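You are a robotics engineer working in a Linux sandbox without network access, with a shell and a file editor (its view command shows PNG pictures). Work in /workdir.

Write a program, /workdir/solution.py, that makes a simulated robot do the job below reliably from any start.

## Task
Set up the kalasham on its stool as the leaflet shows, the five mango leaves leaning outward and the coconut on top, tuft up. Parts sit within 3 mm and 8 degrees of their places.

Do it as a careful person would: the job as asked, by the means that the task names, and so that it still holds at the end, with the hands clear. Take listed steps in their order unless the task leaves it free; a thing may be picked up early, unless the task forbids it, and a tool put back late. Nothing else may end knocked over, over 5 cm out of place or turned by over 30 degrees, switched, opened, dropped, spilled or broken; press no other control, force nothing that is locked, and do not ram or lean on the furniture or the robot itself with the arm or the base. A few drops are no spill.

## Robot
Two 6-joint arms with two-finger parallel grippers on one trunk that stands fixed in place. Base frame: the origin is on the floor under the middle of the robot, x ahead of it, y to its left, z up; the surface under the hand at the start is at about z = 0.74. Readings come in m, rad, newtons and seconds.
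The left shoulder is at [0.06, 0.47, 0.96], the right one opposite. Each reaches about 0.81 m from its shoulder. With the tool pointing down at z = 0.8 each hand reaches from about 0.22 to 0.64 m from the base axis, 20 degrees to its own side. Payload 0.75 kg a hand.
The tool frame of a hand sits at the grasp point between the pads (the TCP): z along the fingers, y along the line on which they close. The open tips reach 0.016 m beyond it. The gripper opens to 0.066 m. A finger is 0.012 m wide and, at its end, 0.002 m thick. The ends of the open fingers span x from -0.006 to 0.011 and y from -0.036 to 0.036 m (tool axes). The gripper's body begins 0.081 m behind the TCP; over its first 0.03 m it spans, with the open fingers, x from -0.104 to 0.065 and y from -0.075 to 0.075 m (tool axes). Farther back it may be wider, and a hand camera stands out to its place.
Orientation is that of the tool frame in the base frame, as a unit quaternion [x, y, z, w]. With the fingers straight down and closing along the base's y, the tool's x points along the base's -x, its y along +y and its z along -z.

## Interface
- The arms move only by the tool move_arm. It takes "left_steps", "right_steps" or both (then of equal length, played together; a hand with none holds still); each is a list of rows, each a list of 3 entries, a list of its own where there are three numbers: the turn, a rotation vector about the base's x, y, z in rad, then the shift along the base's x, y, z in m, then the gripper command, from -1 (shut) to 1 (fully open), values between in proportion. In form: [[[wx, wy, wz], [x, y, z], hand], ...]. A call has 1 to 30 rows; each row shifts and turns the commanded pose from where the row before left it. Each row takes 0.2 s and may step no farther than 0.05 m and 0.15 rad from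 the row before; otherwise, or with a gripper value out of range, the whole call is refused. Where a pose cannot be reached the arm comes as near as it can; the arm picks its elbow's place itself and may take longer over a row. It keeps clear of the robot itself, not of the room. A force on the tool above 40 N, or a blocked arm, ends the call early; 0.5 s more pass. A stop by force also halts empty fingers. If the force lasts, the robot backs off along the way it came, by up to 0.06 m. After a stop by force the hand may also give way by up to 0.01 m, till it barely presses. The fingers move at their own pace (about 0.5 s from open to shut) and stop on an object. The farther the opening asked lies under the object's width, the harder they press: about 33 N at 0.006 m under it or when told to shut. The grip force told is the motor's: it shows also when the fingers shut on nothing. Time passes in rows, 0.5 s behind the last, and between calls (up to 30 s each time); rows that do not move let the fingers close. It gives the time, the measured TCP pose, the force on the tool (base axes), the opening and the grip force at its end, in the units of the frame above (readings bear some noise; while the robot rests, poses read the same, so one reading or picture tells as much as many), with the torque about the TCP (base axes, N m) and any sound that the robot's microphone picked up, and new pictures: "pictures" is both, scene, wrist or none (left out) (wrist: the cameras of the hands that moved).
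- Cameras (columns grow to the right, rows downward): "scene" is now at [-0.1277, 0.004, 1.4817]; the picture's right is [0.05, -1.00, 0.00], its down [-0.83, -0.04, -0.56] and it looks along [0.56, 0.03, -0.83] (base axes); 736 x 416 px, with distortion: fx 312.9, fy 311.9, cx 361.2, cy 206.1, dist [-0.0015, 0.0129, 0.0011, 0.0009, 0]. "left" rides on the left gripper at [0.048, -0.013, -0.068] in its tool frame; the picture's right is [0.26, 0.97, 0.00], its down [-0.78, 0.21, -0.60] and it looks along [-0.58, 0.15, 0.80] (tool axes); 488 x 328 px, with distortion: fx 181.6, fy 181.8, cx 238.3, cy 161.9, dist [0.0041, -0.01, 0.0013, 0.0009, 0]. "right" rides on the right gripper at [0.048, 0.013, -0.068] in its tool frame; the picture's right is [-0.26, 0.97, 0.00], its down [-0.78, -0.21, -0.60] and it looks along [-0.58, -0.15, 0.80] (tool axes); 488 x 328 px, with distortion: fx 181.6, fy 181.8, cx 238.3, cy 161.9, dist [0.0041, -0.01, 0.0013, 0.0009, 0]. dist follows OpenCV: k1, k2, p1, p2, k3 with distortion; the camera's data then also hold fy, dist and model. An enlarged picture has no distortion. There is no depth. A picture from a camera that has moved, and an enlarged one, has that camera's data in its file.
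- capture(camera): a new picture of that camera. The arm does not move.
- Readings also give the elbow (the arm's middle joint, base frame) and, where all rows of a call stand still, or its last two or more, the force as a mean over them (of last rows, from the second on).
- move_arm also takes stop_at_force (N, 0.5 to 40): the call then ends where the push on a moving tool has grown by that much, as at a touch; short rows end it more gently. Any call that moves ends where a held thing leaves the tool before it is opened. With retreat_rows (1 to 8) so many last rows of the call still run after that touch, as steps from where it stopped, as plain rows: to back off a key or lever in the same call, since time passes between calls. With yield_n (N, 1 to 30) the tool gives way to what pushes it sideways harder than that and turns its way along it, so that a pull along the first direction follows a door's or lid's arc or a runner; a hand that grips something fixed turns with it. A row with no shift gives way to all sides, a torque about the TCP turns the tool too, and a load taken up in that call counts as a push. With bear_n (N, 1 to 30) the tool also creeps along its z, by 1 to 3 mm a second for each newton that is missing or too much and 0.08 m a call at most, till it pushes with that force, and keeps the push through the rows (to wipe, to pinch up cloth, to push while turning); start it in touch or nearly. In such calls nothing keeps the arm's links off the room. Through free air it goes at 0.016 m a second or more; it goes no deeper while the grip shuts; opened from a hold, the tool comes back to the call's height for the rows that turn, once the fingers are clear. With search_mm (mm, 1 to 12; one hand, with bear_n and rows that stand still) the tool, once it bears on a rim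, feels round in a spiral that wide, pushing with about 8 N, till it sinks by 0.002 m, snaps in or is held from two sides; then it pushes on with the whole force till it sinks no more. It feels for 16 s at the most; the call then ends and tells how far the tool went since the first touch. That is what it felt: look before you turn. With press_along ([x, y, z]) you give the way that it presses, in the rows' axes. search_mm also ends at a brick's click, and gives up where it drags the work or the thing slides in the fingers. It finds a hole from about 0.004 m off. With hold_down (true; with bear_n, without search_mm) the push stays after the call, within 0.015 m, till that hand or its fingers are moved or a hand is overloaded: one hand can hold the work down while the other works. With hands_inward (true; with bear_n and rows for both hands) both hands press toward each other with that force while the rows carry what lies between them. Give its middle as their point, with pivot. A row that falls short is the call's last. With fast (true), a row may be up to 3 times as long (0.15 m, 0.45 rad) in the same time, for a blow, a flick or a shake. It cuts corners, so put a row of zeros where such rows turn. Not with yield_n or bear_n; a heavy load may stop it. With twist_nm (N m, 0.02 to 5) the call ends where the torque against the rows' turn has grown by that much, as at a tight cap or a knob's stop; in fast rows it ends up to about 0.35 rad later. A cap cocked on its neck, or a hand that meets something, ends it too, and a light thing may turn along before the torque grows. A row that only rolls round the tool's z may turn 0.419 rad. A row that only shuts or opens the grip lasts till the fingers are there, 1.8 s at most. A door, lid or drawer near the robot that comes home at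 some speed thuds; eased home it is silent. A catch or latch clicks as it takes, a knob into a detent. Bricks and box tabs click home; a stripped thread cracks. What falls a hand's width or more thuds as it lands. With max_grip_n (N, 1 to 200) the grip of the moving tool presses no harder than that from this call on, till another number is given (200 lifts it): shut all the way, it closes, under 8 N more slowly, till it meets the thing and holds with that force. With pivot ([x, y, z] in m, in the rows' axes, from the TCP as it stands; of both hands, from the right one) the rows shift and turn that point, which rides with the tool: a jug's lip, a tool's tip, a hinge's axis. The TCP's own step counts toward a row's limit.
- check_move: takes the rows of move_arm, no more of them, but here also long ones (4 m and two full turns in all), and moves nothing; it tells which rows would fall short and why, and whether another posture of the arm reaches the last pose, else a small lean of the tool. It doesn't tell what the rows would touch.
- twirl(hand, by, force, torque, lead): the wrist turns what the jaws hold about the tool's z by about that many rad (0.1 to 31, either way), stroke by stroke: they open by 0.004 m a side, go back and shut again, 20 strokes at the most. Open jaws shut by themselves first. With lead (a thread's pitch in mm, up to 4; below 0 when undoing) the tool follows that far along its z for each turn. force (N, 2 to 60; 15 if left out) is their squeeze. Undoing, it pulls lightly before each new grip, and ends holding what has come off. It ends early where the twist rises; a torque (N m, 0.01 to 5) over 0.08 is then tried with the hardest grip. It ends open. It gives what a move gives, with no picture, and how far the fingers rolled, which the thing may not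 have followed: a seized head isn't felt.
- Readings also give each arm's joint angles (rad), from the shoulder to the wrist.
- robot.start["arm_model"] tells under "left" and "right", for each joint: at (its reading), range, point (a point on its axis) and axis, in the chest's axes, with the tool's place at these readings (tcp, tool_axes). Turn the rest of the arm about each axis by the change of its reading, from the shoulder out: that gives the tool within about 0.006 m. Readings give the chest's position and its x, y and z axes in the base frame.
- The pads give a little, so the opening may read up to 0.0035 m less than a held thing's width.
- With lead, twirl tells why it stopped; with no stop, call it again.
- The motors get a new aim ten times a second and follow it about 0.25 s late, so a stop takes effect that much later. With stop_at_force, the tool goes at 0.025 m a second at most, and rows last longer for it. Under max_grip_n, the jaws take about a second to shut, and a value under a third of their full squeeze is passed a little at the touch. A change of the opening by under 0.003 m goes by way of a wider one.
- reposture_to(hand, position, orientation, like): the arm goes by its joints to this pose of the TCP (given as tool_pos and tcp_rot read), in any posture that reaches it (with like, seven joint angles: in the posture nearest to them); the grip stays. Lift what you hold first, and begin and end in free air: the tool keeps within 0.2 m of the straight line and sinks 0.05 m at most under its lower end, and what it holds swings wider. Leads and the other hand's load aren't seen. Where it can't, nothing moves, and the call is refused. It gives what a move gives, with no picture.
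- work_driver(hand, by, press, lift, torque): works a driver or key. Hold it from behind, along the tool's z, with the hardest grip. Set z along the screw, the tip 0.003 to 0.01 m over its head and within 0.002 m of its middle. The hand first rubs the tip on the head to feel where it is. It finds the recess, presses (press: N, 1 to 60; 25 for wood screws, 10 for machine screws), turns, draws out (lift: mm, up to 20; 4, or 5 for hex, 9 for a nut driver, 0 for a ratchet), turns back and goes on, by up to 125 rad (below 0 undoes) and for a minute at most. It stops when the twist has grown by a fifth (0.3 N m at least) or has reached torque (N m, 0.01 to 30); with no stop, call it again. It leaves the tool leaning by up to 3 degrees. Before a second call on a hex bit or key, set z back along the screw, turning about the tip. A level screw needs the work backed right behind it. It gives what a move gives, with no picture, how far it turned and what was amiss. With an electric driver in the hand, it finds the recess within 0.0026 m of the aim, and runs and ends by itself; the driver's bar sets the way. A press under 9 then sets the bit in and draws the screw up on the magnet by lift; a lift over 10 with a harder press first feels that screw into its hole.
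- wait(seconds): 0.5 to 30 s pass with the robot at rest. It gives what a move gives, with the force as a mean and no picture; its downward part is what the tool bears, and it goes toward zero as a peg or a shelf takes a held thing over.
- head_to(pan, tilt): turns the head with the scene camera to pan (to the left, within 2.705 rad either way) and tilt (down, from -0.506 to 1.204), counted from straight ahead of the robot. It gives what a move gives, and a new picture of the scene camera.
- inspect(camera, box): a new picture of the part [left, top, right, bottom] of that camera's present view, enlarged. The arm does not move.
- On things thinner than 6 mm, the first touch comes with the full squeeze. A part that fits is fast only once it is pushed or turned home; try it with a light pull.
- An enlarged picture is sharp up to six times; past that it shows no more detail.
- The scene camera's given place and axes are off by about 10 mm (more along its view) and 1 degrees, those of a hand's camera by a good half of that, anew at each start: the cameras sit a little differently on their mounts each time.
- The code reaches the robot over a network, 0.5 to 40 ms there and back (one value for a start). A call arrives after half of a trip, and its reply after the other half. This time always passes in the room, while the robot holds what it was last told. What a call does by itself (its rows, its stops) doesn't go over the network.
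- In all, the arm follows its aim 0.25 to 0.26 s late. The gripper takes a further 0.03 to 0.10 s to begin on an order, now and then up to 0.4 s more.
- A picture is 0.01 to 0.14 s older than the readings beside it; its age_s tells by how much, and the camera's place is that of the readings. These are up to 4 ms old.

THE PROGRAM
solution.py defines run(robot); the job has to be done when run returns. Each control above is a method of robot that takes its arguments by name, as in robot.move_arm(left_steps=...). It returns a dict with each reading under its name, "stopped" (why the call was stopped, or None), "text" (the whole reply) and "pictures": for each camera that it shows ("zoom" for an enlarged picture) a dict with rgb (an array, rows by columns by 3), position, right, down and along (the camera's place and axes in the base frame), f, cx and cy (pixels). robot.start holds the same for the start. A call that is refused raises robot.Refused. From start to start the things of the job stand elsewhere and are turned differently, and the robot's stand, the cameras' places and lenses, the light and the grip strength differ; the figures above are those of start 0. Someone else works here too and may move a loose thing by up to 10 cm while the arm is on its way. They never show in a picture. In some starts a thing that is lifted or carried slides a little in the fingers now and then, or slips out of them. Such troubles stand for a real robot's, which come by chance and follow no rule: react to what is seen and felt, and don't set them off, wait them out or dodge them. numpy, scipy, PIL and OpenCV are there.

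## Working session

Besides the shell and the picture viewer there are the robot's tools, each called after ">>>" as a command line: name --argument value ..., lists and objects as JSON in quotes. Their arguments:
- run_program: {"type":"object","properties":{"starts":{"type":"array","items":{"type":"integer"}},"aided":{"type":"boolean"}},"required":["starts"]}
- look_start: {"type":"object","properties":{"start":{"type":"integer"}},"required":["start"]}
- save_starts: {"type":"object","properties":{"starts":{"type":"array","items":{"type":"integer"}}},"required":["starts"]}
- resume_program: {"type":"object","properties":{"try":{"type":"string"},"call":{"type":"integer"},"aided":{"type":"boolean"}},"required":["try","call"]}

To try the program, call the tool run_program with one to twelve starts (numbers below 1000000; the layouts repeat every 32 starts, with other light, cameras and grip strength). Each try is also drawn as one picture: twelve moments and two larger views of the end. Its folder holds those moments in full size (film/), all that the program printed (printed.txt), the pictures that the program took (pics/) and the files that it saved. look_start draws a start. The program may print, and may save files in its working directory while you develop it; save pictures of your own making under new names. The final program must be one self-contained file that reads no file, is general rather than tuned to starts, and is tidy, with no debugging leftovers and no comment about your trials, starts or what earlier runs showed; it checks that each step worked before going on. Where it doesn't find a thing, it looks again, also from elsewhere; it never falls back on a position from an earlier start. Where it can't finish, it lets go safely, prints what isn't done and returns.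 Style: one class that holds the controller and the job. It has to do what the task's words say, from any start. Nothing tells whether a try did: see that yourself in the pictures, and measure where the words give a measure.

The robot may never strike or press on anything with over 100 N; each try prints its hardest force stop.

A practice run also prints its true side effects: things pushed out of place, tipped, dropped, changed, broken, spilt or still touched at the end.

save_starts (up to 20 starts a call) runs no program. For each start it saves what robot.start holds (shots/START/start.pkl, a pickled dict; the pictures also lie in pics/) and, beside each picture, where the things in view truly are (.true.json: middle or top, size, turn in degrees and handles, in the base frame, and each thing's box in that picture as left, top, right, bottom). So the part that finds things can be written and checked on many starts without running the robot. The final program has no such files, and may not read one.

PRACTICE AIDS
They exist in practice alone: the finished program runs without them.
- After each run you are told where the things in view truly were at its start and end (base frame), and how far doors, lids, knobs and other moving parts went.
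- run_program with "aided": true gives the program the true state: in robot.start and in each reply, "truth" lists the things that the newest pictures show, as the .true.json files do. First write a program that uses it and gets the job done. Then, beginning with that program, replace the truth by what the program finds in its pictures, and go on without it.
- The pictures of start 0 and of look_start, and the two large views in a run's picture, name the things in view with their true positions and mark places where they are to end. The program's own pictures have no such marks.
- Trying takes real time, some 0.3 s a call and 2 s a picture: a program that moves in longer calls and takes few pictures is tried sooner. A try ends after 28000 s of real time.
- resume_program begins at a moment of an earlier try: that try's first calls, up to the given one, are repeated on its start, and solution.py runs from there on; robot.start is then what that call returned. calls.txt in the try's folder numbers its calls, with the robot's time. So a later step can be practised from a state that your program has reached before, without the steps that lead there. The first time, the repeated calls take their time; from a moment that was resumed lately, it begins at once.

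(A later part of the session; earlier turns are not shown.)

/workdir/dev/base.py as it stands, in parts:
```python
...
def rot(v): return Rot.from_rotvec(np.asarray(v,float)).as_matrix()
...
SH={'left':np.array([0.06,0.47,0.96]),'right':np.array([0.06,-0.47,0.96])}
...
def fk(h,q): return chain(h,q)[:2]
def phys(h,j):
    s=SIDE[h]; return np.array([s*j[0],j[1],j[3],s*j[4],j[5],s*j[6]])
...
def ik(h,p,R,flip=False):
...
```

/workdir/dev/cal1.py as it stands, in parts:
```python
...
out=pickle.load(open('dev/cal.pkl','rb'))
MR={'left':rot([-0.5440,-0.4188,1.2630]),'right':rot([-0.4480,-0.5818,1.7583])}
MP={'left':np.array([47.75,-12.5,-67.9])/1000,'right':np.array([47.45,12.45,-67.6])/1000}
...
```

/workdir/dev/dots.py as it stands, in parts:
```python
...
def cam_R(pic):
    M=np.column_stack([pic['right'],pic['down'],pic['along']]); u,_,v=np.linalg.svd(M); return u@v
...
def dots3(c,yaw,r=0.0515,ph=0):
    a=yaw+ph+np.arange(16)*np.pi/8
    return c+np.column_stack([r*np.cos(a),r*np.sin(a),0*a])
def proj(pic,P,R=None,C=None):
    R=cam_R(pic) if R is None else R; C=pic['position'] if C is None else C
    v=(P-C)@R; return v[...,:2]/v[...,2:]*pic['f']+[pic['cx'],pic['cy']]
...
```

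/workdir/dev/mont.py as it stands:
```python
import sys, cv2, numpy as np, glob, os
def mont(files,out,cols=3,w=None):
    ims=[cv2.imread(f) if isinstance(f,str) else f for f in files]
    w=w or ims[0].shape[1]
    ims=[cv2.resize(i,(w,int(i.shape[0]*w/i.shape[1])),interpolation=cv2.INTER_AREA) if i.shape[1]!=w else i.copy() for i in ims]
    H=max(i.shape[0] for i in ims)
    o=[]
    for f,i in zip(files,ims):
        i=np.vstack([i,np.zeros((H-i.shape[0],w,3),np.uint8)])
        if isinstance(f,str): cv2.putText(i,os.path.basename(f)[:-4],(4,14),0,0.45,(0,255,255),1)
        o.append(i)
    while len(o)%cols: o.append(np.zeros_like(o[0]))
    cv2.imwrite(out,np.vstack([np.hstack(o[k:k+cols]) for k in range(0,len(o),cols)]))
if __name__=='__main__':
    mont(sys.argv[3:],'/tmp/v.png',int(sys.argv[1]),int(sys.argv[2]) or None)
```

```bash
cd /workdir
cat > dev/geo0.py <<'EOF'
from cal1 import *
def model(h,q,x):
    q=q+x[:6]; p,R=fk(h,q); p=p+x[12:15]
    return p+R@(MP[h]+x[6:9]),R@rot(x[9:12])@MR[h]
SG=np.r_[[.015]*3,[.05]*3,[.006]*3,[.01]*3,[.01]*3]
def picq(h,pic,last):
    Rt=cam_R(pic)@MR[h].T; q0=phys(h,last[h+'_joint angles']); q=ik(h,pic['position']-Rt@MP[h],Rt,q0[4]<0)
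    return q0 if q is None or abs(q0[4])<0.2 else q
t,rec=out[0]; X={}
for h in SH:
    rr=[r for r in rec if r['h']==h]
    if h=='right': rr=rr[:6]+rr[6:58:13]+rr[-22:]
    for r in rr:
        Rt=r['Rr']@MR[h].T; r['qq']=ik(h,r['Cr']-Rt@MP[h],Rt)
    P=dots3(np.array(t['centre'])+[0,0,0.015],np.radians(t['yaw']),0.0505)
    def res(v):
        o=[]
        for r in rr:
            C,R=model(h,r['qq'],v*SG); o.append(((proj(r['pic'],P,R,C)-r['D'])[r['ok']]).ravel())
        return np.r_[np.concatenate(o),v*2]
    X[h]=least_squares(res,np.zeros(15),method='lm').x*SG
    print(h,X[h]*1000,[round(float(np.abs(res(X[h]/SG)[i*30:i*30+30]).mean()),1) for i in range(len(rr)-2)])
V={}
import glob
for run in ('004','005'):
    s,log=pickle.load(open(f'runs/{run}_start0/log.pkl','rb'))
    names=sorted(glob.glob(f'runs/{run}_start0/pics/*zoom.png')); i=0
    for n,kw,r,last in log:
        if n=='inspect':
            pic=r['pictures']['zoom']; h=kw['camera']; key=run[-1]+'_'+names[i].split('/')[-1][:3]; i+=1
            if h=='scene': C,R=pic['position'],cam_R(pic)
            else: C,R=model(h,picq(h,pic,last),X[h])
            V[key]=dict(rgb=pic['rgb'],C=C,R=R,f=pic['f'],c=np.array([pic['cx'],pic['cy']]),cam=h,last=last)
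print(list(V))
pickle.dump((V,X,s['truth']),open('dev/geo.pkl','wb'))
EOF
python3 dev/geo0.py
python3 - <<'EOF'
import cv2,numpy as np
f=lambda p,b,s: cv2.resize(cv2.imread(p)[b[1]:b[3],b[0]:b[2]],None,fx=s,fy=s,interpolation=cv2.INTER_CUBIC)
a=f('runs/004_start0/pics/002_zoom.png',(110,15,400,305),2.5); b=f('runs/005_start0/pics/026_zoom.png',(110,10,400,300),2.5)
cv2.imwrite('/tmp/v.png',np.hstack([a,b]))
EOF
```

```text
left [-15.7687  -4.7252  -5.7719  74.7904 -50.3344 -13.3833   3.0301   0.8584   0.3817   8.5184  -3.9591  -0.7546 -16.4514  -6.616   -7.304 ] [1.1, 1.0, 0.8, 0.6, 0.6, 1.6, 1.0, 0.7, 0.5, 0.7, 0.8, 0.6, 0.9, 1.0, 0.9, 0.8, 0.2, 0.9, 0.9, 0.6, 0.9, 0.5, 1.5, 1.2, 1.2, 0.7]
right [ -2.6734   9.1966  -7.437    4.1251  41.6057 -34.8195   5.036    1.8904 -12.5981   0.7316 -11.5843  -1.4681   6.1631   0.1046   1.8406] [1.3, 0.4, 0.1, 0.3, 0.5, 1.3, 0.7, 0.2, 0.5, 0.8, 0.5, 0.5, 0.5, 0.4, 0.8, 0.5, 0.4, 0.8, 0.6, 0.3, 0.5, 0.2, 1.7, 0.5, 0.5, 0.6, 0.5, 0.2, 0.4, 0.5]
['4_002', '4_004', '4_006', '4_009', '4_011', '4_013', '4_016', '4_019', '5_006', '5_009', '5_013', '5_016', '5_020', '5_022', '5_026', '5_028', '5_032', '5_035', '5_039', '5_041', '5_045']
```

View /tmp/v.png

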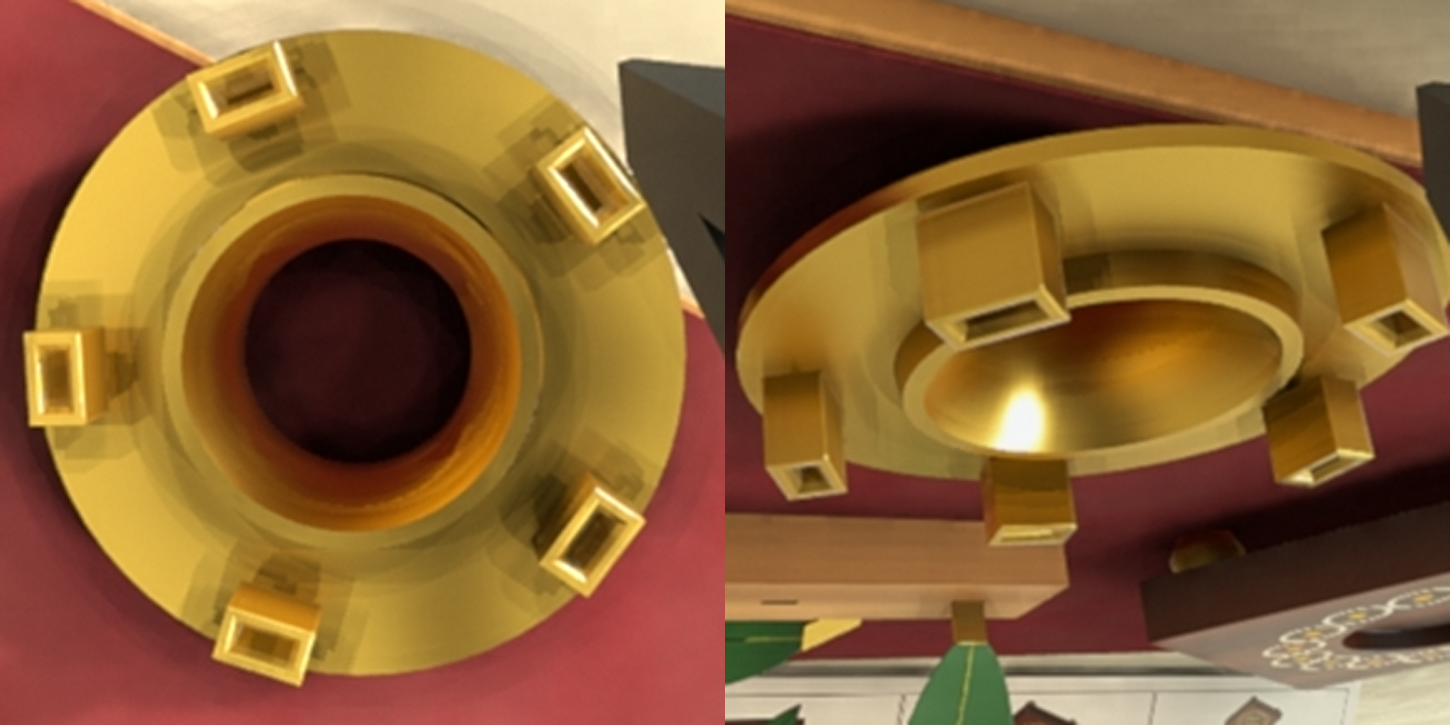

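```bash
mkdir -p /workdir/src && cd /workdir && cat > src/a_math.py <<'EOF'
"""Sets up the kalasham on its stool: pot ring, pot, marigold ring, leaf collar, five leaves, coconut."""
import cv2
import numpy as np
from scipy.ndimage import distance_transform_edt, gaussian_filter1d, maximum_filter1d
from scipy.optimize import least_squares
from scipy.spatial import ConvexHull, cKDTree
from scipy.spatial.transform import Rotation

MM = 0.001
DEG = np.pi / 180
EX, EY, UP = np.eye(3)


# ---------------------------------------------------------------- frames

def unit(v):
    v = np.asarray(v, float)
    return v / np.maximum(np.linalg.norm(v, axis=-1, keepdims=True), 1e-12)


def length(v):
    return np.linalg.norm(v, axis=-1)


def rot(v):
    return cv2.Rodrigues(np.asarray(v, float))[0]


def rotvec(R):
    return Rotation.from_matrix(R).as_rotvec()


def angle(a, b):
    return np.arccos(np.clip(unit(a) @ unit(b), -1, 1))


def wrap(a, period=2 * np.pi):
    return (a + period / 2) % period - period / 2


def heading(a):
    return np.stack([np.cos(a), np.sin(a), 0 * a], -1)


def bearing(v):
    return np.arctan2(v[1], v[0])


def swing(a, b):
    """The shortest rotation that takes direction a to direction b."""
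    return rot(unit(np.cross(a, b)) * angle(a, b))


def axes(z, y):
    """A rotation with the given z axis, its y axis as near to y as can be."""
    z = unit(z)
    x = unit(np.cross(y, z))
    return np.column_stack([x, np.cross(z, x), z])


def frame(R=None, p=(0, 0, 0)):
    T = np.eye(4)
    if R is not None:
        T[:3, :3] = R
    T[:3, 3] = p
    return T


def inverse(T):
    return frame(T[:3, :3].T, -T[:3, :3].T @ T[:3, 3])


def carry(T, P):
    return np.asarray(P, float) @ T[:3, :3].T + T[:3, 3]


def into(T, P):
    return (np.asarray(P, float) - T[:3, 3]) @ T[:3, :3]


def shifted(T, d):
    return frame(T[:3, :3], T[:3, 3] + d)


def turned(T, w, about):
    R = rot(w)
    return frame(R @ T[:3, :3], about + R @ (T[:3, 3] - about))


def gap(A, B):
    """Distance and angle between two frames."""
    return length(A[:3, 3] - B[:3, 3]), length(rotvec(A[:3, :3] @ B[:3, :3].T))


EOF
cat > src/c_solids.py <<'EOF'
# ---------------------------------------------------------------- solids
# A solid is a dict: "distance" (signed, from points in its frame), "edges" (what an eye at a given
# place sees of it: points, tangents and kinds), "skin" (points on it), "middle" and "reach".

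PLAIN, GREEN, VEIN = 0, 1, 2


def box_distance(P, middle, half):
    d = np.abs(P - middle) - half
    return length(np.maximum(d, 0)) + np.minimum(d.max(-1), 0)


def box_skin(middle, half, pitch):
    grid = np.meshgrid(*[np.linspace(-h, h, int(2 * h / pitch) + 2) for h in half], indexing='ij')
    P = np.stack(grid, -1).reshape(-1, 3)
    return P[(np.abs(P) > np.array(half) - 1e-9).any(1)] + middle


def resample(line, count):
    line = np.asarray(line, float)
    s = np.r_[0, np.cumsum(length(np.diff(line, axis=0)))]
    return np.column_stack([np.interp(np.linspace(0, s[-1], count), s, c) for c in line.T])


def stroke(line, count, kind=PLAIN):
    """Edge samples along a polyline, without its very ends."""
    P = resample(line, count + 1)
    return (P[1:] + P[:-1]) / 2, unit(P[1:] - P[:-1]), np.full(count, kind)


def circle(radius, z, count=48, middle=(0, 0, 0)):
    a = np.arange(count) * 2 * np.pi / count
    return radius * heading(a) + z * UP + middle, heading(a + np.pi / 2), np.full(count, PLAIN)


def joined(strokes):
    return tuple(np.concatenate(part) for part in zip(*strokes))


def solid(distance, edges, skin):
    middle = (skin.min(0) + skin.max(0)) / 2
    return dict(distance=distance, edges=edges, skin=skin, middle=middle, reach=length(skin - middle).max())


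def lathe(outline, creases, flanks):
    """A turned solid from its closed (r, z) outline, its sharp circles and its smooth outer flanks."""
    outline = np.array(outline, float)
    cell, low = 0.25 * MM, outline[:, 1].min() - 20 * MM
    size = ((outline.max(0) + 20 * MM - [0, low]) / cell).astype(int)
    mask = np.zeros(size[::-1], np.uint8)
    cv2.fillPoly(mask, [np.round((outline - [0, low]) / cell * 16).astype(np.int32)], 1, shift=4)
    table = (distance_transform_edt(1 - mask) - distance_transform_edt(mask) + mask) * cell

    def distance(P):
        at = np.stack([np.hypot(P[..., 0], P[..., 1]), P[..., 2] - low], -1) / cell
        inside = np.clip(at, 0, size - 1)
        i = np.rint(inside).astype(int)
        return table[i[..., 1], i[..., 0]] + length(at - inside) * cell * 0.7

    fixed = [circle(r, z) for r, z in creases]
    sides = [stroke(np.array(line, float), count)[:2] for line, count in flanks]

    def edges(eye):
        found = list(fixed)
        for P, T in sides:
            (r, z), (tr, tz) = P.T, T.T
            c = (r - tr * (z - eye[2]) / np.where(np.abs(tz) < 1e-6, 1e-6, tz)) / max(np.hypot(*eye[:2]), 1e-6)
            for sign in (-1, 1):
                out = heading(bearing(eye) + sign * np.arccos(np.clip(c, -1, 1)))
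                points = r[:, None] * out + z[:, None] * UP
                normal = tz[:, None] * out - tr[:, None] * UP
                keep = np.abs(c) < 0.985
                found.append((points[keep], unit(np.cross(normal, points - eye))[keep], np.full(keep.sum(), PLAIN)))
        return joined(found)

    ring = resample(np.vstack([outline, outline[:1]]), int(length(np.diff(outline, axis=0)).sum() / (5 * MM)) + 2)
    skin = np.vstack([circle(r, z, int(r * 2 * np.pi / (5 * MM)) + 1)[0] for r, z in ring])
    return solid(distance, edges, skin)


def smooth(points, count=40):
    """A rounded curve through a few (r, z) points."""
    from scipy.interpolate import CubicSpline
    points = np.array(points, float)
    s = np.r_[0, np.cumsum(length(np.diff(points, axis=0)))]
    return CubicSpline(s, points)(np.linspace(0, s[-1], count))


def rectangle(half_x, half_y, z, counts, x=0.0):
    corners = np.array([[-1, -1], [1, -1], [1, 1], [-1, 1], [-1, -1]]) * [half_x, half_y] + [x, 0]
    return [stroke([[*a, z], [*b, z]], counts[i % 2]) for i, (a, b) in enumerate(zip(corners, corners[1:]))]


def make_collar(flange=52.5, under=14.0, deck=17.0, cup=(27.5, 24.5, 23.0), bore=(18.5, 14.0), spigot=21.5,
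                at=44.5, half=(4.3, 6.8), hole=(2.0, 4.5), top=33.0):
    outline = [(bore[0], 0), (spigot, 0), (spigot, under), (flange, under), (flange, deck), (cup[0], deck),
               (cup[0], cup[2]), (cup[1], cup[2]), bore]
    body = lathe(np.array(outline) * MM,
                 np.array([(flange, under), (flange, deck), (cup[0], cup[2]), (cup[1], cup[2]), (bore[0], 0),
                           (spigot, 0)]) * MM, [])
    turns = [rot(UP * k * 72 * DEG) for k in range(5)]
    middle, size = np.array([at, 0, (deck + top) / 2]) * MM, np.array([*half, (top - deck) / 2]) * MM
    lines = rectangle(*half, top, (4, 6), at)
    lines += [stroke([(at + i * half[0], j * half[1], deck + 1), (at + i * half[0], j * half[1], top - 1)], 5)
              for i in (-1, 1) for j in (-1, 1)]
    P, T, kind = joined(lines)
    sockets = [(P @ R.T * MM, T @ R.T, kind) for R in turns]

    def distance(P):
        a = wrap(np.arctan2(P[..., 1], P[..., 0]), 72 * DEG)
        r = np.hypot(P[..., 0], P[..., 1])
        folded = np.stack([r * np.cos(a), r * np.sin(a), P[..., 2]], -1)
        return np.minimum(body['distance'](P), box_distance(folded, middle, size))

    skin = np.vstack([body['skin']] + [box_skin(middle, size, 5 * MM) @ R.T for R in turns])
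    return solid(distance, lambda eye: joined([body['edges'](eye)] + sockets), skin)


def make_leaf(stem=(1.5, 4.0, 26.0), span=91.0, lean=(32.0, 58.0),
              widths=(4.0, 8.6, 11.8, 15.4, 17.0, 16.2, 13.0, 7.6, 0.3)):
    """The stem stands on the origin along z; the blade leans toward x."""
    s = np.linspace(0, 1, 41)
    tilt = (lean[0] + (lean[1] - lean[0]) * s) * DEG
    along = np.column_stack([np.sin(tilt), 0 * s, np.cos(tilt)])
    spine = (stem[2] * UP + np.vstack([[0, 0, 0], np.cumsum(along[1:] + along[:-1], 0) * span / 80])) * MM
    from scipy.interpolate import PchipInterpolator
    half = PchipInterpolator([0, 0.06, 0.125, 0.25, 0.4, 0.55, 0.7, 0.85, 1], widths)(s) * MM
    rims = [spine + side * half[:, None] * EY for side in (1, -1)]
    size = np.array([stem[0], stem[1], stem[2] / 2]) * MM
    blade = np.vstack([p + np.linspace(-h, h, int(h / MM) + 2)[:, None] * EY for p, h in zip(spine, half)])
    outward = np.cross(EY, along)
    bend = cKDTree(resample(spine, 161)[:, ::2])
    fine = [resample(np.column_stack([s, column]), 161)[:, 1] if False else np.interp(np.linspace(0, 1, 161), s, column)
            for column in (half,)][0]

    def distance(P):
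        d, i = bend.query(P[..., ::2])
        beside = np.abs(P[..., 1]) - fine[i]
        d = d - 0.9 * MM
        d = np.hypot(np.maximum(d, 0), np.maximum(beside, 0)) + np.minimum(np.maximum(d, beside), 0)
        return np.minimum(d, box_distance(P, size[2] * UP, size))

    def edges(eye):
        facing = np.sign(((spine - eye) * outward).sum(1))
        found = []
        for side, rim in zip((1, -1), rims):
            P, T, kind = stroke(rim, 30, GREEN)
            found.append((P, T * (side * np.interp(np.linspace(0, 1, 30), s, facing))[:, None], kind))
        found.append(stroke(spine[2:35] - 0.8 * MM * (facing[:, None] * outward)[2:35], 16, VEIN))
        near = np.sign(eye[:2] + 1e-9)
        for corner in (near * [1, -1], near * [-1, 1]):
            found.append(stroke([[*(corner * size[:2]), 2 * MM], [*(corner * size[:2]), 2 * size[2] - MM]], 12))
        foot = near[0] * np.sign(eye[2] + 1e-9) * size[0] * 0.5
        found.append(stroke([[foot, -size[1] * 0.7, 0], [foot, size[1] * 0.7, 0]], 5))
        return joined(found)

    shape = solid(distance, edges, np.vstack([blade[::2], rims[0], rims[1], box_skin(size[2] * UP, size, 4 * MM)]))
    return dict(shape, spine=spine, half=half, along=along, blade=blade)


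EOF
cat > src/d_vision.py <<'EOF'
# ---------------------------------------------------------------- pictures
# A view is a dict: "rgb", "T" (the camera's frame: right, down, along), "f", "c" and "blind" (solids
# with their frames that may hide things).

def project(view, P):
    Q = into(view['T'], P)
    return Q[..., :2] / np.maximum(Q[..., 2:], 1e-4) * view['f'] + view['c']


def rays(view, uv):
    d = (np.asarray(uv, float) - view['c']) / view['f']
    return unit(np.concatenate([d, np.ones_like(d[..., :1])], -1) @ view['T'][:3, :3].T)


def on_plane(view, uv, z):
    d, eye = rays(view, uv), view['T'][:3, 3]
    return eye + d * (z - eye[2]) / np.minimum(d[..., 2:], -1e-3)


def in_picture(view, uv, margin=2):
    height, width = view['rgb'].shape[:2]
    return (uv >= margin).all(-1) & (uv[..., 0] < width - 1 - margin) & (uv[..., 1] < height - 1 - margin)


def sample(image, uv):
    flat = uv.reshape(-1, uv.shape[-2], 2).astype(np.float32)
    out = cv2.remap(image, flat, None, cv2.INTER_LINEAR, borderMode=cv2.BORDER_REPLICATE)
    return out.reshape(uv.shape[:-1] + image.shape[2:])


def tones(view):
    """Greenness, yellowness and brightness, as logarithms, so that shade changes mainly the last."""
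    if 'tones' not in view:
        r, g, b = cv2.split(np.log(cv2.GaussianBlur(view['rgb'].astype(np.float32), (0, 0), 0.7) + 12))
        view['tones'] = cv2.merge([1.3 * (g - r), 0.7 * ((g + r) / 2 - b), 0.75 * (0.3 * r + 0.6 * g + 0.1 * b)])
    return view['tones']


def hidden(shape, T, P, eye, margin, pitch):
    """Which of the points the solid hides from the eye."""
    Q, e = into(T, P), into(T, eye)
    d, far = unit(e - Q), length(e - Q)
    nearest = ((shape['middle'] - Q) * d).sum(1)
    chord = (shape['reach'] + abs(margin)) ** 2 - length(Q + d * nearest[:, None] - shape['middle']) ** 2
    chord = np.sqrt(np.maximum(chord, 0))
    t, end = np.maximum(nearest - chord, 1.2 * MM), np.minimum(nearest + chord, far - 15 * MM)
    out, live = np.zeros(len(P), bool), np.flatnonzero(t < end)
    while len(live):
        room = shape['distance'](Q[live] + d[live] * t[live, None]) - margin
        out[live[room < 0]] = True
        t[live] += np.maximum(room * 0.9, pitch)
        live = live[(room >= 0) & (t[live] < end[live])]
    return out


def outline(view, shape, T, others=()):
    """The edge samples of a solid that show in a view: points, pixels, normals in the picture, kinds."""
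    eye = view['T'][:3, 3]
    P, D, kind = shape['edges'](into(T, eye))
    P, D = carry(T, P), D @ T[:3, :3].T
    uv = project(view, P)
    keep = in_picture(view, uv) & (length(np.cross(D, unit(P - eye))) > 0.2) & (into(view['T'], P)[:, 2] > 0.02)
    keep[keep] = ~hidden(shape, T, P[keep], eye, -0.3 * MM, 0.9 * MM)
    for other, at in list(view['blind']) + list(others):
        keep[keep] = ~hidden(other, at, P[keep], eye, other.get('halo', -0.3 * MM), 1.2 * MM)
    along = unit(project(view, P + D * 1e-4) - uv)
    return P[keep], uv[keep], np.column_stack([-along[:, 1], along[:, 0]])[keep], kind[keep]


def edge_strength(view, uv, normal, kind, span):
    """For each sample, how much like its edge the picture is at each pixel along its normal (0 to 1)."""
    steps = np.arange(-span - 2, span + 3)
    across = np.column_stack([normal[:, 1], -normal[:, 0]])
    line = uv[:, None] + steps[:, None] * normal[:, None]
    profile = sum(sample(tones(view), line + k * across[:, None]) for k in (-1.3, 0, 1.3)) / 3
    slope = (profile[:, 3:-1] - profile[:, 1:-3]) / 2
    strength = length(slope)
    green = kind == GREEN
    strength[green] = np.maximum(-slope[green][..., 0], 0) * 0.8 + 0.2 * strength[green]
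    light = profile[kind == VEIN][..., 2]
    strength[kind == VEIN] = np.maximum(light[:, 2:-2] - np.maximum(light[:, 4:], light[:, :-4]), 0)
    return strength / (strength + 0.035)


def nearest_edges(strength, width):
    """Offset and strength of the edge that each sample most likely belongs to."""
    span = strength.shape[1] // 2
    left, mid, right = strength[:, :-2], strength[:, 1:-1], strength[:, 2:]
    offset = np.arange(1 - span, span) + 0.5 * (left - right) / np.minimum(left - 2 * mid + right, -1e-6)
    worth = np.where((mid >= left) & (mid > right) & (mid > 0.27), mid * np.exp(-0.5 * (offset / width) ** 2), 0)
    rows, best = np.arange(len(mid)), worth.argmax(1)
    found = worth[rows, best] > 0
    return np.where(found, offset[rows, best], 0), np.where(found, mid[rows, best], 0)


def doubt(shift, turn):
    """The spread of a pose: standard deviations of its shift (m) and its turn (rad), per axis or for all."""
    return np.diag(np.r_[np.broadcast_to(shift, 3), np.broadcast_to(turn, 3)].astype(float))


def normal_motion(view, P, normal, about):
    """Pixels along each normal per unit of shift, and of turn about a point, of the sampled points."""
    Q = into(view['T'], P)
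    g = np.column_stack([normal, -(normal * Q[:, :2]).sum(1) / Q[:, 2]]) * (view['f'] / Q[:, 2:])
    g = g @ view['T'][:3, :3].T
    return np.hstack([g, np.cross(P - about, g)])


def fit(parts, views, search=True, seed=0):
    """Lays solids (shape, frame, doubt) over the edges in the views; a view's "doubt" lets its camera move.

    Gives for each part a dict: "T", "cov" (of its middle's shift and its turn), "match" (the share of its
    visible edge samples that lie on an edge), "count" and "per_view"; and the views as they were moved.
    """
    rng = np.random.default_rng(seed)
    for view in views:
        tones(view)
    spreads = [part[2] for part in parts] + [view.get('doubt', doubt(0, 0)) for view in views]
    pivots = [carry(T, shape['middle']) for shape, T, _ in parts]
    pivots += [pivots[0]] * len(views)
    starts = [part[1] for part in parts] + [view['T'] for view in views]
    size = 6 * len(spreads)
    u = np.zeros(size)

    def linearise(scale, least):
        moves = [S @ x for S, x in zip(spreads, u.reshape(-1, 6))]
        now = [shifted(turned(T, m[3:], c), m[:3]) for T, m, c in zip(starts, moves, pivots)]
        moved = [dict(view, T=T) for view, T in zip(views, now[len(parts):])]
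        found = []
        for k, view in enumerate(moved, len(parts)):
            for i, (shape, _, _) in enumerate(parts):
                others = [(part[0], now[j]) for j, part in enumerate(parts) if j != i]
                P, uv, normal, kind = outline(view, shape, now[i], others)
                J = np.zeros((len(P), size))
                for b, sign in ((i, 1), (k, -1)):
                    J[:, 6 * b:6 * b + 6] = sign * normal_motion(view, P, normal, pivots[b] + moves[b][:3]) @ spreads[b]
                found.append((i, k - len(parts), view, uv, normal, kind, J))
        J = np.vstack([item[6] for item in found])
        if len(J) < 12:
            return now, moved, J, None, None
        span = int(np.clip(3 * scale * np.percentile(length(J), 80), least, 70))
        table = np.vstack([edge_strength(*item[2:6], span) for item in found if len(item[3])])
        return now, moved, J, table, np.vstack([np.tile(item[:2], (len(item[3]), 1)) for item in found])

    for scale in (1.0, 0.45, 0.15) if search else ():
        _, _, J, table, _ = linearise(scale, 5)
        if table is None:
            break
        span = table.shape[1] // 2
        table = np.maximum(table - gaussian_filter1d(table, 5, axis=1), 0) + 0.25 * table
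        mean, root, rows = np.zeros(size), np.eye(size) * scale, np.arange(len(J)) * table.shape[1]
        for _ in range(7):
            tries = mean + rng.standard_normal((500, size)) @ root.T
            tries[0] = mean
            blur = np.clip(np.median(length(J @ root)) / 4, 0.5, 5)
            soft = gaussian_filter1d(maximum_filter1d(table, int(blur) * 2 + 1, axis=1), blur, axis=1).ravel()
            at = np.clip(np.rint((tries @ J.T).astype(np.float32)) + span, 0, 2 * span).astype(int)
            worth = soft[at + rows].mean(1) - 0.002 * ((u + tries) ** 2).sum(1)
            best = tries[np.argsort(-worth)[:40]]
            new = np.average(best, 0, weights=np.linspace(1, 0.1, 40) ** 2)
            spread = (best - new).T @ (best - new) / 40
            root = np.linalg.cholesky(0.8 * spread + 0.2 * root @ root.T + 1e-8 * np.eye(size))
            mean = new
        u = u + mean
    normal_matrix = np.eye(size)
    for width in (3.0, 2.0, 1.3, 1.0):
        _, _, J, table, _ = linearise(0, int(2.5 * width) + 2)
        if table is None:
            break
        offset, strength = nearest_edges(table, width)
        step = np.zeros(size)
        for _ in range(4):
            w = strength / (1 + ((offset - J @ step) / (0.6 * width)) ** 2) ** 2 * 0.5
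            normal_matrix = (J.T * w) @ J + np.eye(size)
            step = np.linalg.solve(normal_matrix, (J.T * w) @ offset - u)
        u = u + step
    now, moved, J, table, owner = linearise(0, 4)
    cov = np.linalg.inv(normal_matrix)
    if table is None:
        good, owner = np.zeros(0), np.zeros((0, 2))
    else:
        offset, strength = nearest_edges(table, 1.0)
        good = (strength > 0) * np.exp(-0.5 * (offset / 0.9) ** 2)
    results = []
    for i in range(len(parts)):
        mine, b = owner[:, 0] == i, slice(6 * i, 6 * i + 6)
        shares = [good[mine & (owner[:, 1] == k)] for k in range(len(views))]
        results.append(dict(T=now[i], cov=spreads[i] @ cov[b, b] @ spreads[i].T, count=int(mine.sum()),
                            match=good[mine].sum() / max(mine.sum(), 1), strain=length(u[b]),
                            per_view=[(x.sum() / max(len(x), 1), len(x)) for x in shares]))
    return results, moved


EOF
cat > dev/tools.py <<'EOF'
import pickle, time, glob, sys, os
for f in sorted(glob.glob('/workdir/src/[a-y]_*.py')): exec(compile(open(f).read(),f,'exec'))
np.set_printoptions(precision=3, suppress=True, linewidth=170)
from mont import mont
def overlay(view,items,s=2,crop=None,pad=15):
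    im=cv2.resize(np.ascontiguousarray(view['rgb'][...,::-1]),None,fx=s,fy=s,interpolation=cv2.INTER_CUBIC); al=[]
    for k,(shape,T) in enumerate(items):
        P,uv,n,kind=outline(view,shape,T,[it for j,it in enumerate(items) if j!=k]); al.append(uv)
        for p,nn,kk in zip(uv,n,kind):
            q=(p+0.5)*s-0.5
            cv2.circle(im,tuple(int(x*16) for x in q),16,[(255,255,0),(255,0,255),(255,255,255)][min(kk,2)],-1,cv2.LINE_AA,4)
            if kk==1 and crop=='n': cv2.line(im,tuple(int(x) for x in q),tuple(int(x) for x in q+nn*6),(255,0,255))
    if crop and sum(len(a) for a in al):
        a=np.vstack(al); c=(a.min(0)+a.max(0))/2; h=(a.max(0)-a.min(0)).max()/2+pad
        im=cv2.getRectSubPix(im,(int(2*h*s),int(2*h*s)),tuple(map(float,c*s)))
    return im
def geo_views():
    V,X,tr=pickle.load(open('/workdir/dev/geo.pkl','rb'))
    return {k:dict(rgb=v['rgb'],T=frame(v['R'],v['C']),f=v['f'],c=v['c'],blind=[],doubt=doubt(0.5*MM,0.15*DEG)) for k,v in V.items()},tr
def shapefit(make,params,sig,T,views,rounds=5,spread=None):
    "params: dict name->value/tuple; sig: same keys -> sd"
    keys=list(params); sizes=[np.size(params[k]) for k in keys]
    x0=np.concatenate([np.ravel(params[k]) for k in keys]).astype(float); sg=np.concatenate([np.broadcast_to(np.ravel(sig[k]),n) for k,n in zip(keys,sizes)]).astype(float)
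    def un(x): return {k:(tuple(v) if np.ndim(params[k]) else v[0]) for k,v in zip(keys,np.split(x,np.cumsum(sizes)[:-1]))}
    x=x0.copy(); spread=doubt(2*MM,2*DEG) if spread is None else spread
    (r,),views=fit([(make(**un(x)),T,spread)],views); T=r['T']; ux=np.zeros(len(x)); up=np.zeros(6+6*len(views))
    for it in range(rounds):
        width=max(1.0,4-it*0.6); sh=make(**un(x)); alt=[make(**un(x+np.eye(len(x))[j]*0.02)) for j in range(len(x))]
        A=[];b=[];W=[]; c=carry(T,sh['middle'])
        for k,v in enumerate(views):
            eye=into(T,v['T'][:3,3]); Pall=sh['edges'](eye)[0]
            P,uv,n,kind=outline(v,sh,T); idx=cKDTree(Pall).query(into(T,P))[1]
            off,st=nearest_edges(edge_strength(v,uv,n,kind,int(width*2.5)+2),width)
            M=normal_motion(v,P,n,c); J=np.zeros((len(P),len(x)+6+6*len(views)))
            for j,a in enumerate(alt):
                Pa=a['edges'](eye)[0]
                if len(Pa)!=len(Pall): Pa=Pa[cKDTree(Pa).query(Pall)[1]]
                J[:,j]=(M[:,:3]*((Pa-Pall)[idx]@T[:3,:3].T)).sum(1)/0.02*sg[j]
            J[:,len(x):len(x)+6]=M@spread; J[:,len(x)+6+6*k:len(x)+12+6*k]=-M@v['doubt']
            A.append(J);b.append(off);W.append(st)
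        A=np.vstack(A);b=np.concatenate(b);W=np.concatenate(W); step=np.zeros(A.shape[1]); u=np.r_[ux,up]
        for _ in range(5):
            w=W/(1+((b-A@step)/(0.6*width))**2)**2; N=(A.T*w)@A+np.eye(len(u)); step=np.linalg.solve(N,(A.T*w)@b-u)
        ux+=step[:len(x)]; up+=step[len(x):]; x=x0+ux*sg; m=spread@step[len(x):len(x)+6]; T=shifted(turned(T,m[3:],c),m[:3])
        for k,v in enumerate(views):
            m=v['doubt']@step[len(x)+6+6*k:len(x)+12+6*k]; v['T']=shifted(turned(v['T'],m[3:],c),m[:3])
    sd=np.sqrt(np.diag(np.linalg.inv(N)))[:len(x)]*sg
    for k,a,s in zip(keys,np.split(x,np.cumsum(sizes)[:-1]),np.split(sd,np.cumsum(sizes)[:-1])): print(k,np.round(a,2),'+-',np.round(s,2))
    print('inliers',np.mean((np.abs(b)<1)&(W>0)),'pose',T[:3,3],np.degrees(rotvec(T[:3,:3])))
    return make(**un(x)),T,views
EOF
cat > dev/g1.py <<'EOF'
from tools import *
V,tr=geo_views()
vs=[V[k] for k in ('4_002','4_004','4_006','4_009','5_026')]
T=frame(rot(UP*-7*DEG),[0.376,-0.211,0.749])
best=None
for y in (0,18,36,54):
    t=time.time(); (r,),_=fit([(make_collar(),T@frame(rot(UP*y*DEG)),doubt(2*MM,[DEG,DEG,5*DEG]))],vs); print(y,r['match'],r['per_view'],time.time()-t)
    if best is None or r['match']>best['match']: best=r
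for v in vs: v['doubt']=doubt(1*MM,0.3*DEG)
sh,T,vs=shapefit(make_collar,dict(under=14.0,deck=17.0,cup=(27.5,24.5,23.0),bore=(18.5,14.0),at=44.5,half=(4.3,6.8)),dict(under=2,deck=2,cup=2,bore=2,at=2,half=1),best['T'],vs,8)
mont([overlay(v,[(sh,T)],2,True) for v in (vs[0],vs[2],vs[4])],'/tmp/v.png',3,500)
EOF
python3 dev/g1.py
```

```text
0 0.3168743812034287 [(np.float64(0.32414450136161554), 336), (np.float64(0.3049507184055896), 351), (np.float64(0.30328895931501737), 348), (np.float64(0.28518480046507155), 334), (np.float64(0.3700036399344852), 321)] 1.3357081413269043
18 0.38372906260543266 [(np.float64(0.433423860382287), 351), (np.float64(0.35138839420075), 355), (np.float64(0.3632295654865559), 348), (np.float64(0.39667566992539977), 337), (np.float64(0.3738187569983727), 322)] 1.1659111976623535
36 0.29652298519242487 [(np.float64(0.2972503355667256), 345), (np.float64(0.2778799666533504), 351), (np.float64(0.302283155957209), 349), (np.float64(0.2577388262085123), 337), (np.float64(0.3483221661140675), 335)] 0.8905990123748779
54 0.25538891282663806 [(np.float64(0.23485418046172205), 347), (np.float64(0.24064119993912841), 354), (np.float64(0.2709398848501162), 350), (np.float64(0.19974086460152068), 340), (np.float64(0.3341198234398297), 328)] 0.8781676292419434
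under [15.95] +- [0.15]
deck [19.12] +- [0.08]
cup [26.39 24.39 24.02] +- [0.04 0.08 0.07]
bore [20.11 14.  ] +- [0.06 2.  ]
at [44.42] +- [0.05]
half [4.53 7.23] +- [0.03 0.03]
inliers 0.6577415599534342 pose [ 0.373 -0.211  0.751] [-0.097 -0.122 11.208]
```

View /tmp/v.png

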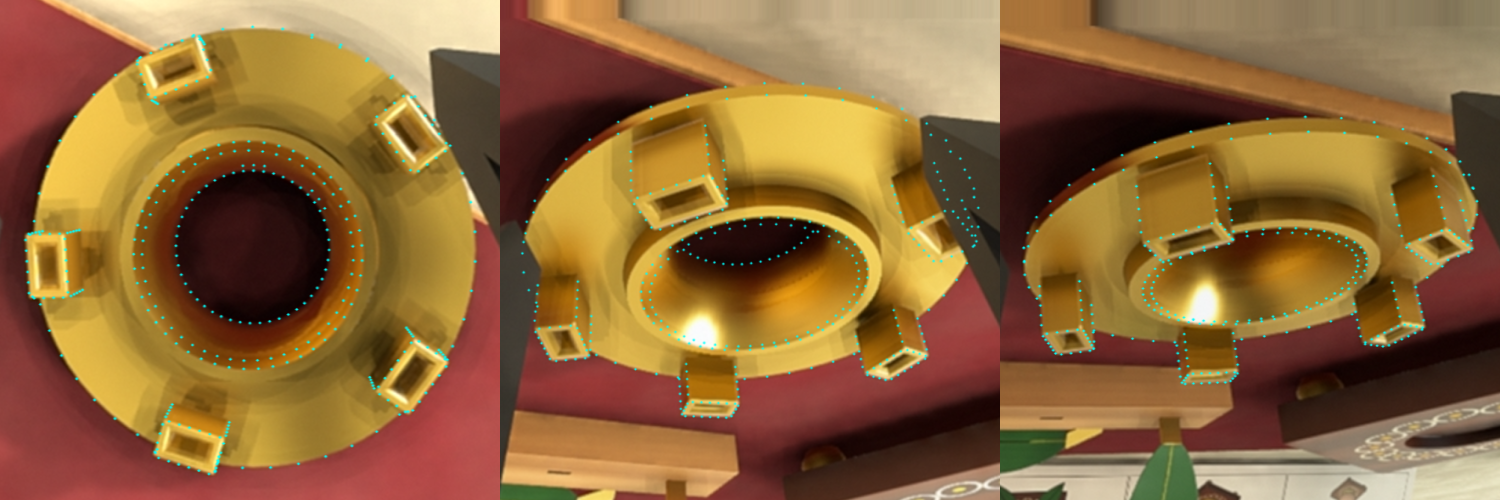

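```bash
cd /workdir && cat > dev/g2.py <<'EOF'
from tools import *
V,tr=geo_views()
vs=[V[k] for k in ('4_002','4_004','4_006','4_009','5_026')]
T=frame(rot(UP*11.2*DEG),[0.373,-0.211,0.751])
for v in vs: v['doubt']=doubt(1*MM,0.3*DEG)
sh,T,vs=shapefit(make_collar,dict(under=16.0,deck=19.0,cup=(30.0,27.0,25.),bore=(20.1,14.0),at=44.5,half=(4.5,7.2)),dict(under=2,deck=2,cup=2,bore=2,at=2,half=1),T,vs,8)
ims=[overlay(v,[(sh,T)],2,True) for v in (vs[0],vs[2],vs[4])]
# leaf
lv=[V[k] for k in ('4_011','4_013','4_016','4_019')]
for v in lv: v['doubt']=doubt(1*MM,0.3*DEG)
leaf=make_leaf(); best=None
for roll in (45,-45):
    chord=unit(leaf['spine'][-1])
    for yaw in (-20,-10,0):
        R=rot(UP*yaw*DEG)@rot(EX*roll*DEG)@swing(chord,EX)
        T=frame(R,np.array([0.426,-0.329,0.753])-R@leaf['middle'])
        (r,),_=fit([(leaf,T,doubt(3*MM,5*DEG))],lv); print(roll,yaw,r['match'])
        if best is None or r['match']>best['match']: best=r
sh,T,lv=shapefit(make_leaf,dict(stem=(1.5,4.0,26.0),span=91.0,lean=(32.0,58.0),widths=(4.0, 8.6, 11.8, 15.4, 17.0, 16.2, 13.0, 7.6, 0.3)),dict(stem=(0.5,1,2),span=3,lean=4,widths=1.5),best['T'],lv,10)
print(sh['skin'].min(0),sh['skin'].max(0),'tilt',np.degrees(angle(T[:3,2],UP)),carry(T,sh['middle']),'low',carry(T,sh['skin'])[:,2].min())
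ims+=[overlay(v,[(sh,T)],2,True) for v in lv]
mont(ims,'/tmp/v.png',4,390)
EOF
python3 dev/g2.py
```

```text
under [16.02] +- [0.15]
deck [19.1] +- [0.08]
cup [29.72 26.41 23.85] +- [0.04 0.04 0.07]
bore [20.1 14. ] +- [0.06 2.  ]
at [44.43] +- [0.05]
half [4.51 7.21] +- [0.03 0.03]
inliers 0.7417295414973882 pose [ 0.373 -0.211  0.751] [-0.095 -0.107 11.203]
45 -20 0.5611773376273083
45 -10 0.5458209509074061
45 0 0.5492631876631126
-45 -20 0.18118075994778365
-45 -10 0.16428199654255998
-45 0 0.16040757638201797
stem [ 1.52  4.1  25.19] +- [0.1  0.08 0.63]
span [92.6] +- [1.8]
lean [28.14 59.99] +- [0.88 1.1 ]
widths [ 5.31  9.49 12.21 15.67 17.33 16.15 12.91  7.92  1.08] +- [0.64 0.39 0.27 0.23 0.18 0.25 0.4  0.64 0.96]
inliers 0.7219101123595506 pose [ 0.374 -0.316  0.752] [45.986 47.233  7.809]
[-0.002 -0.017  0.   ] [0.064 0.017 0.091] tilt 65.86311653672475 [ 0.427 -0.33   0.752] low 0.7483113864918574
```

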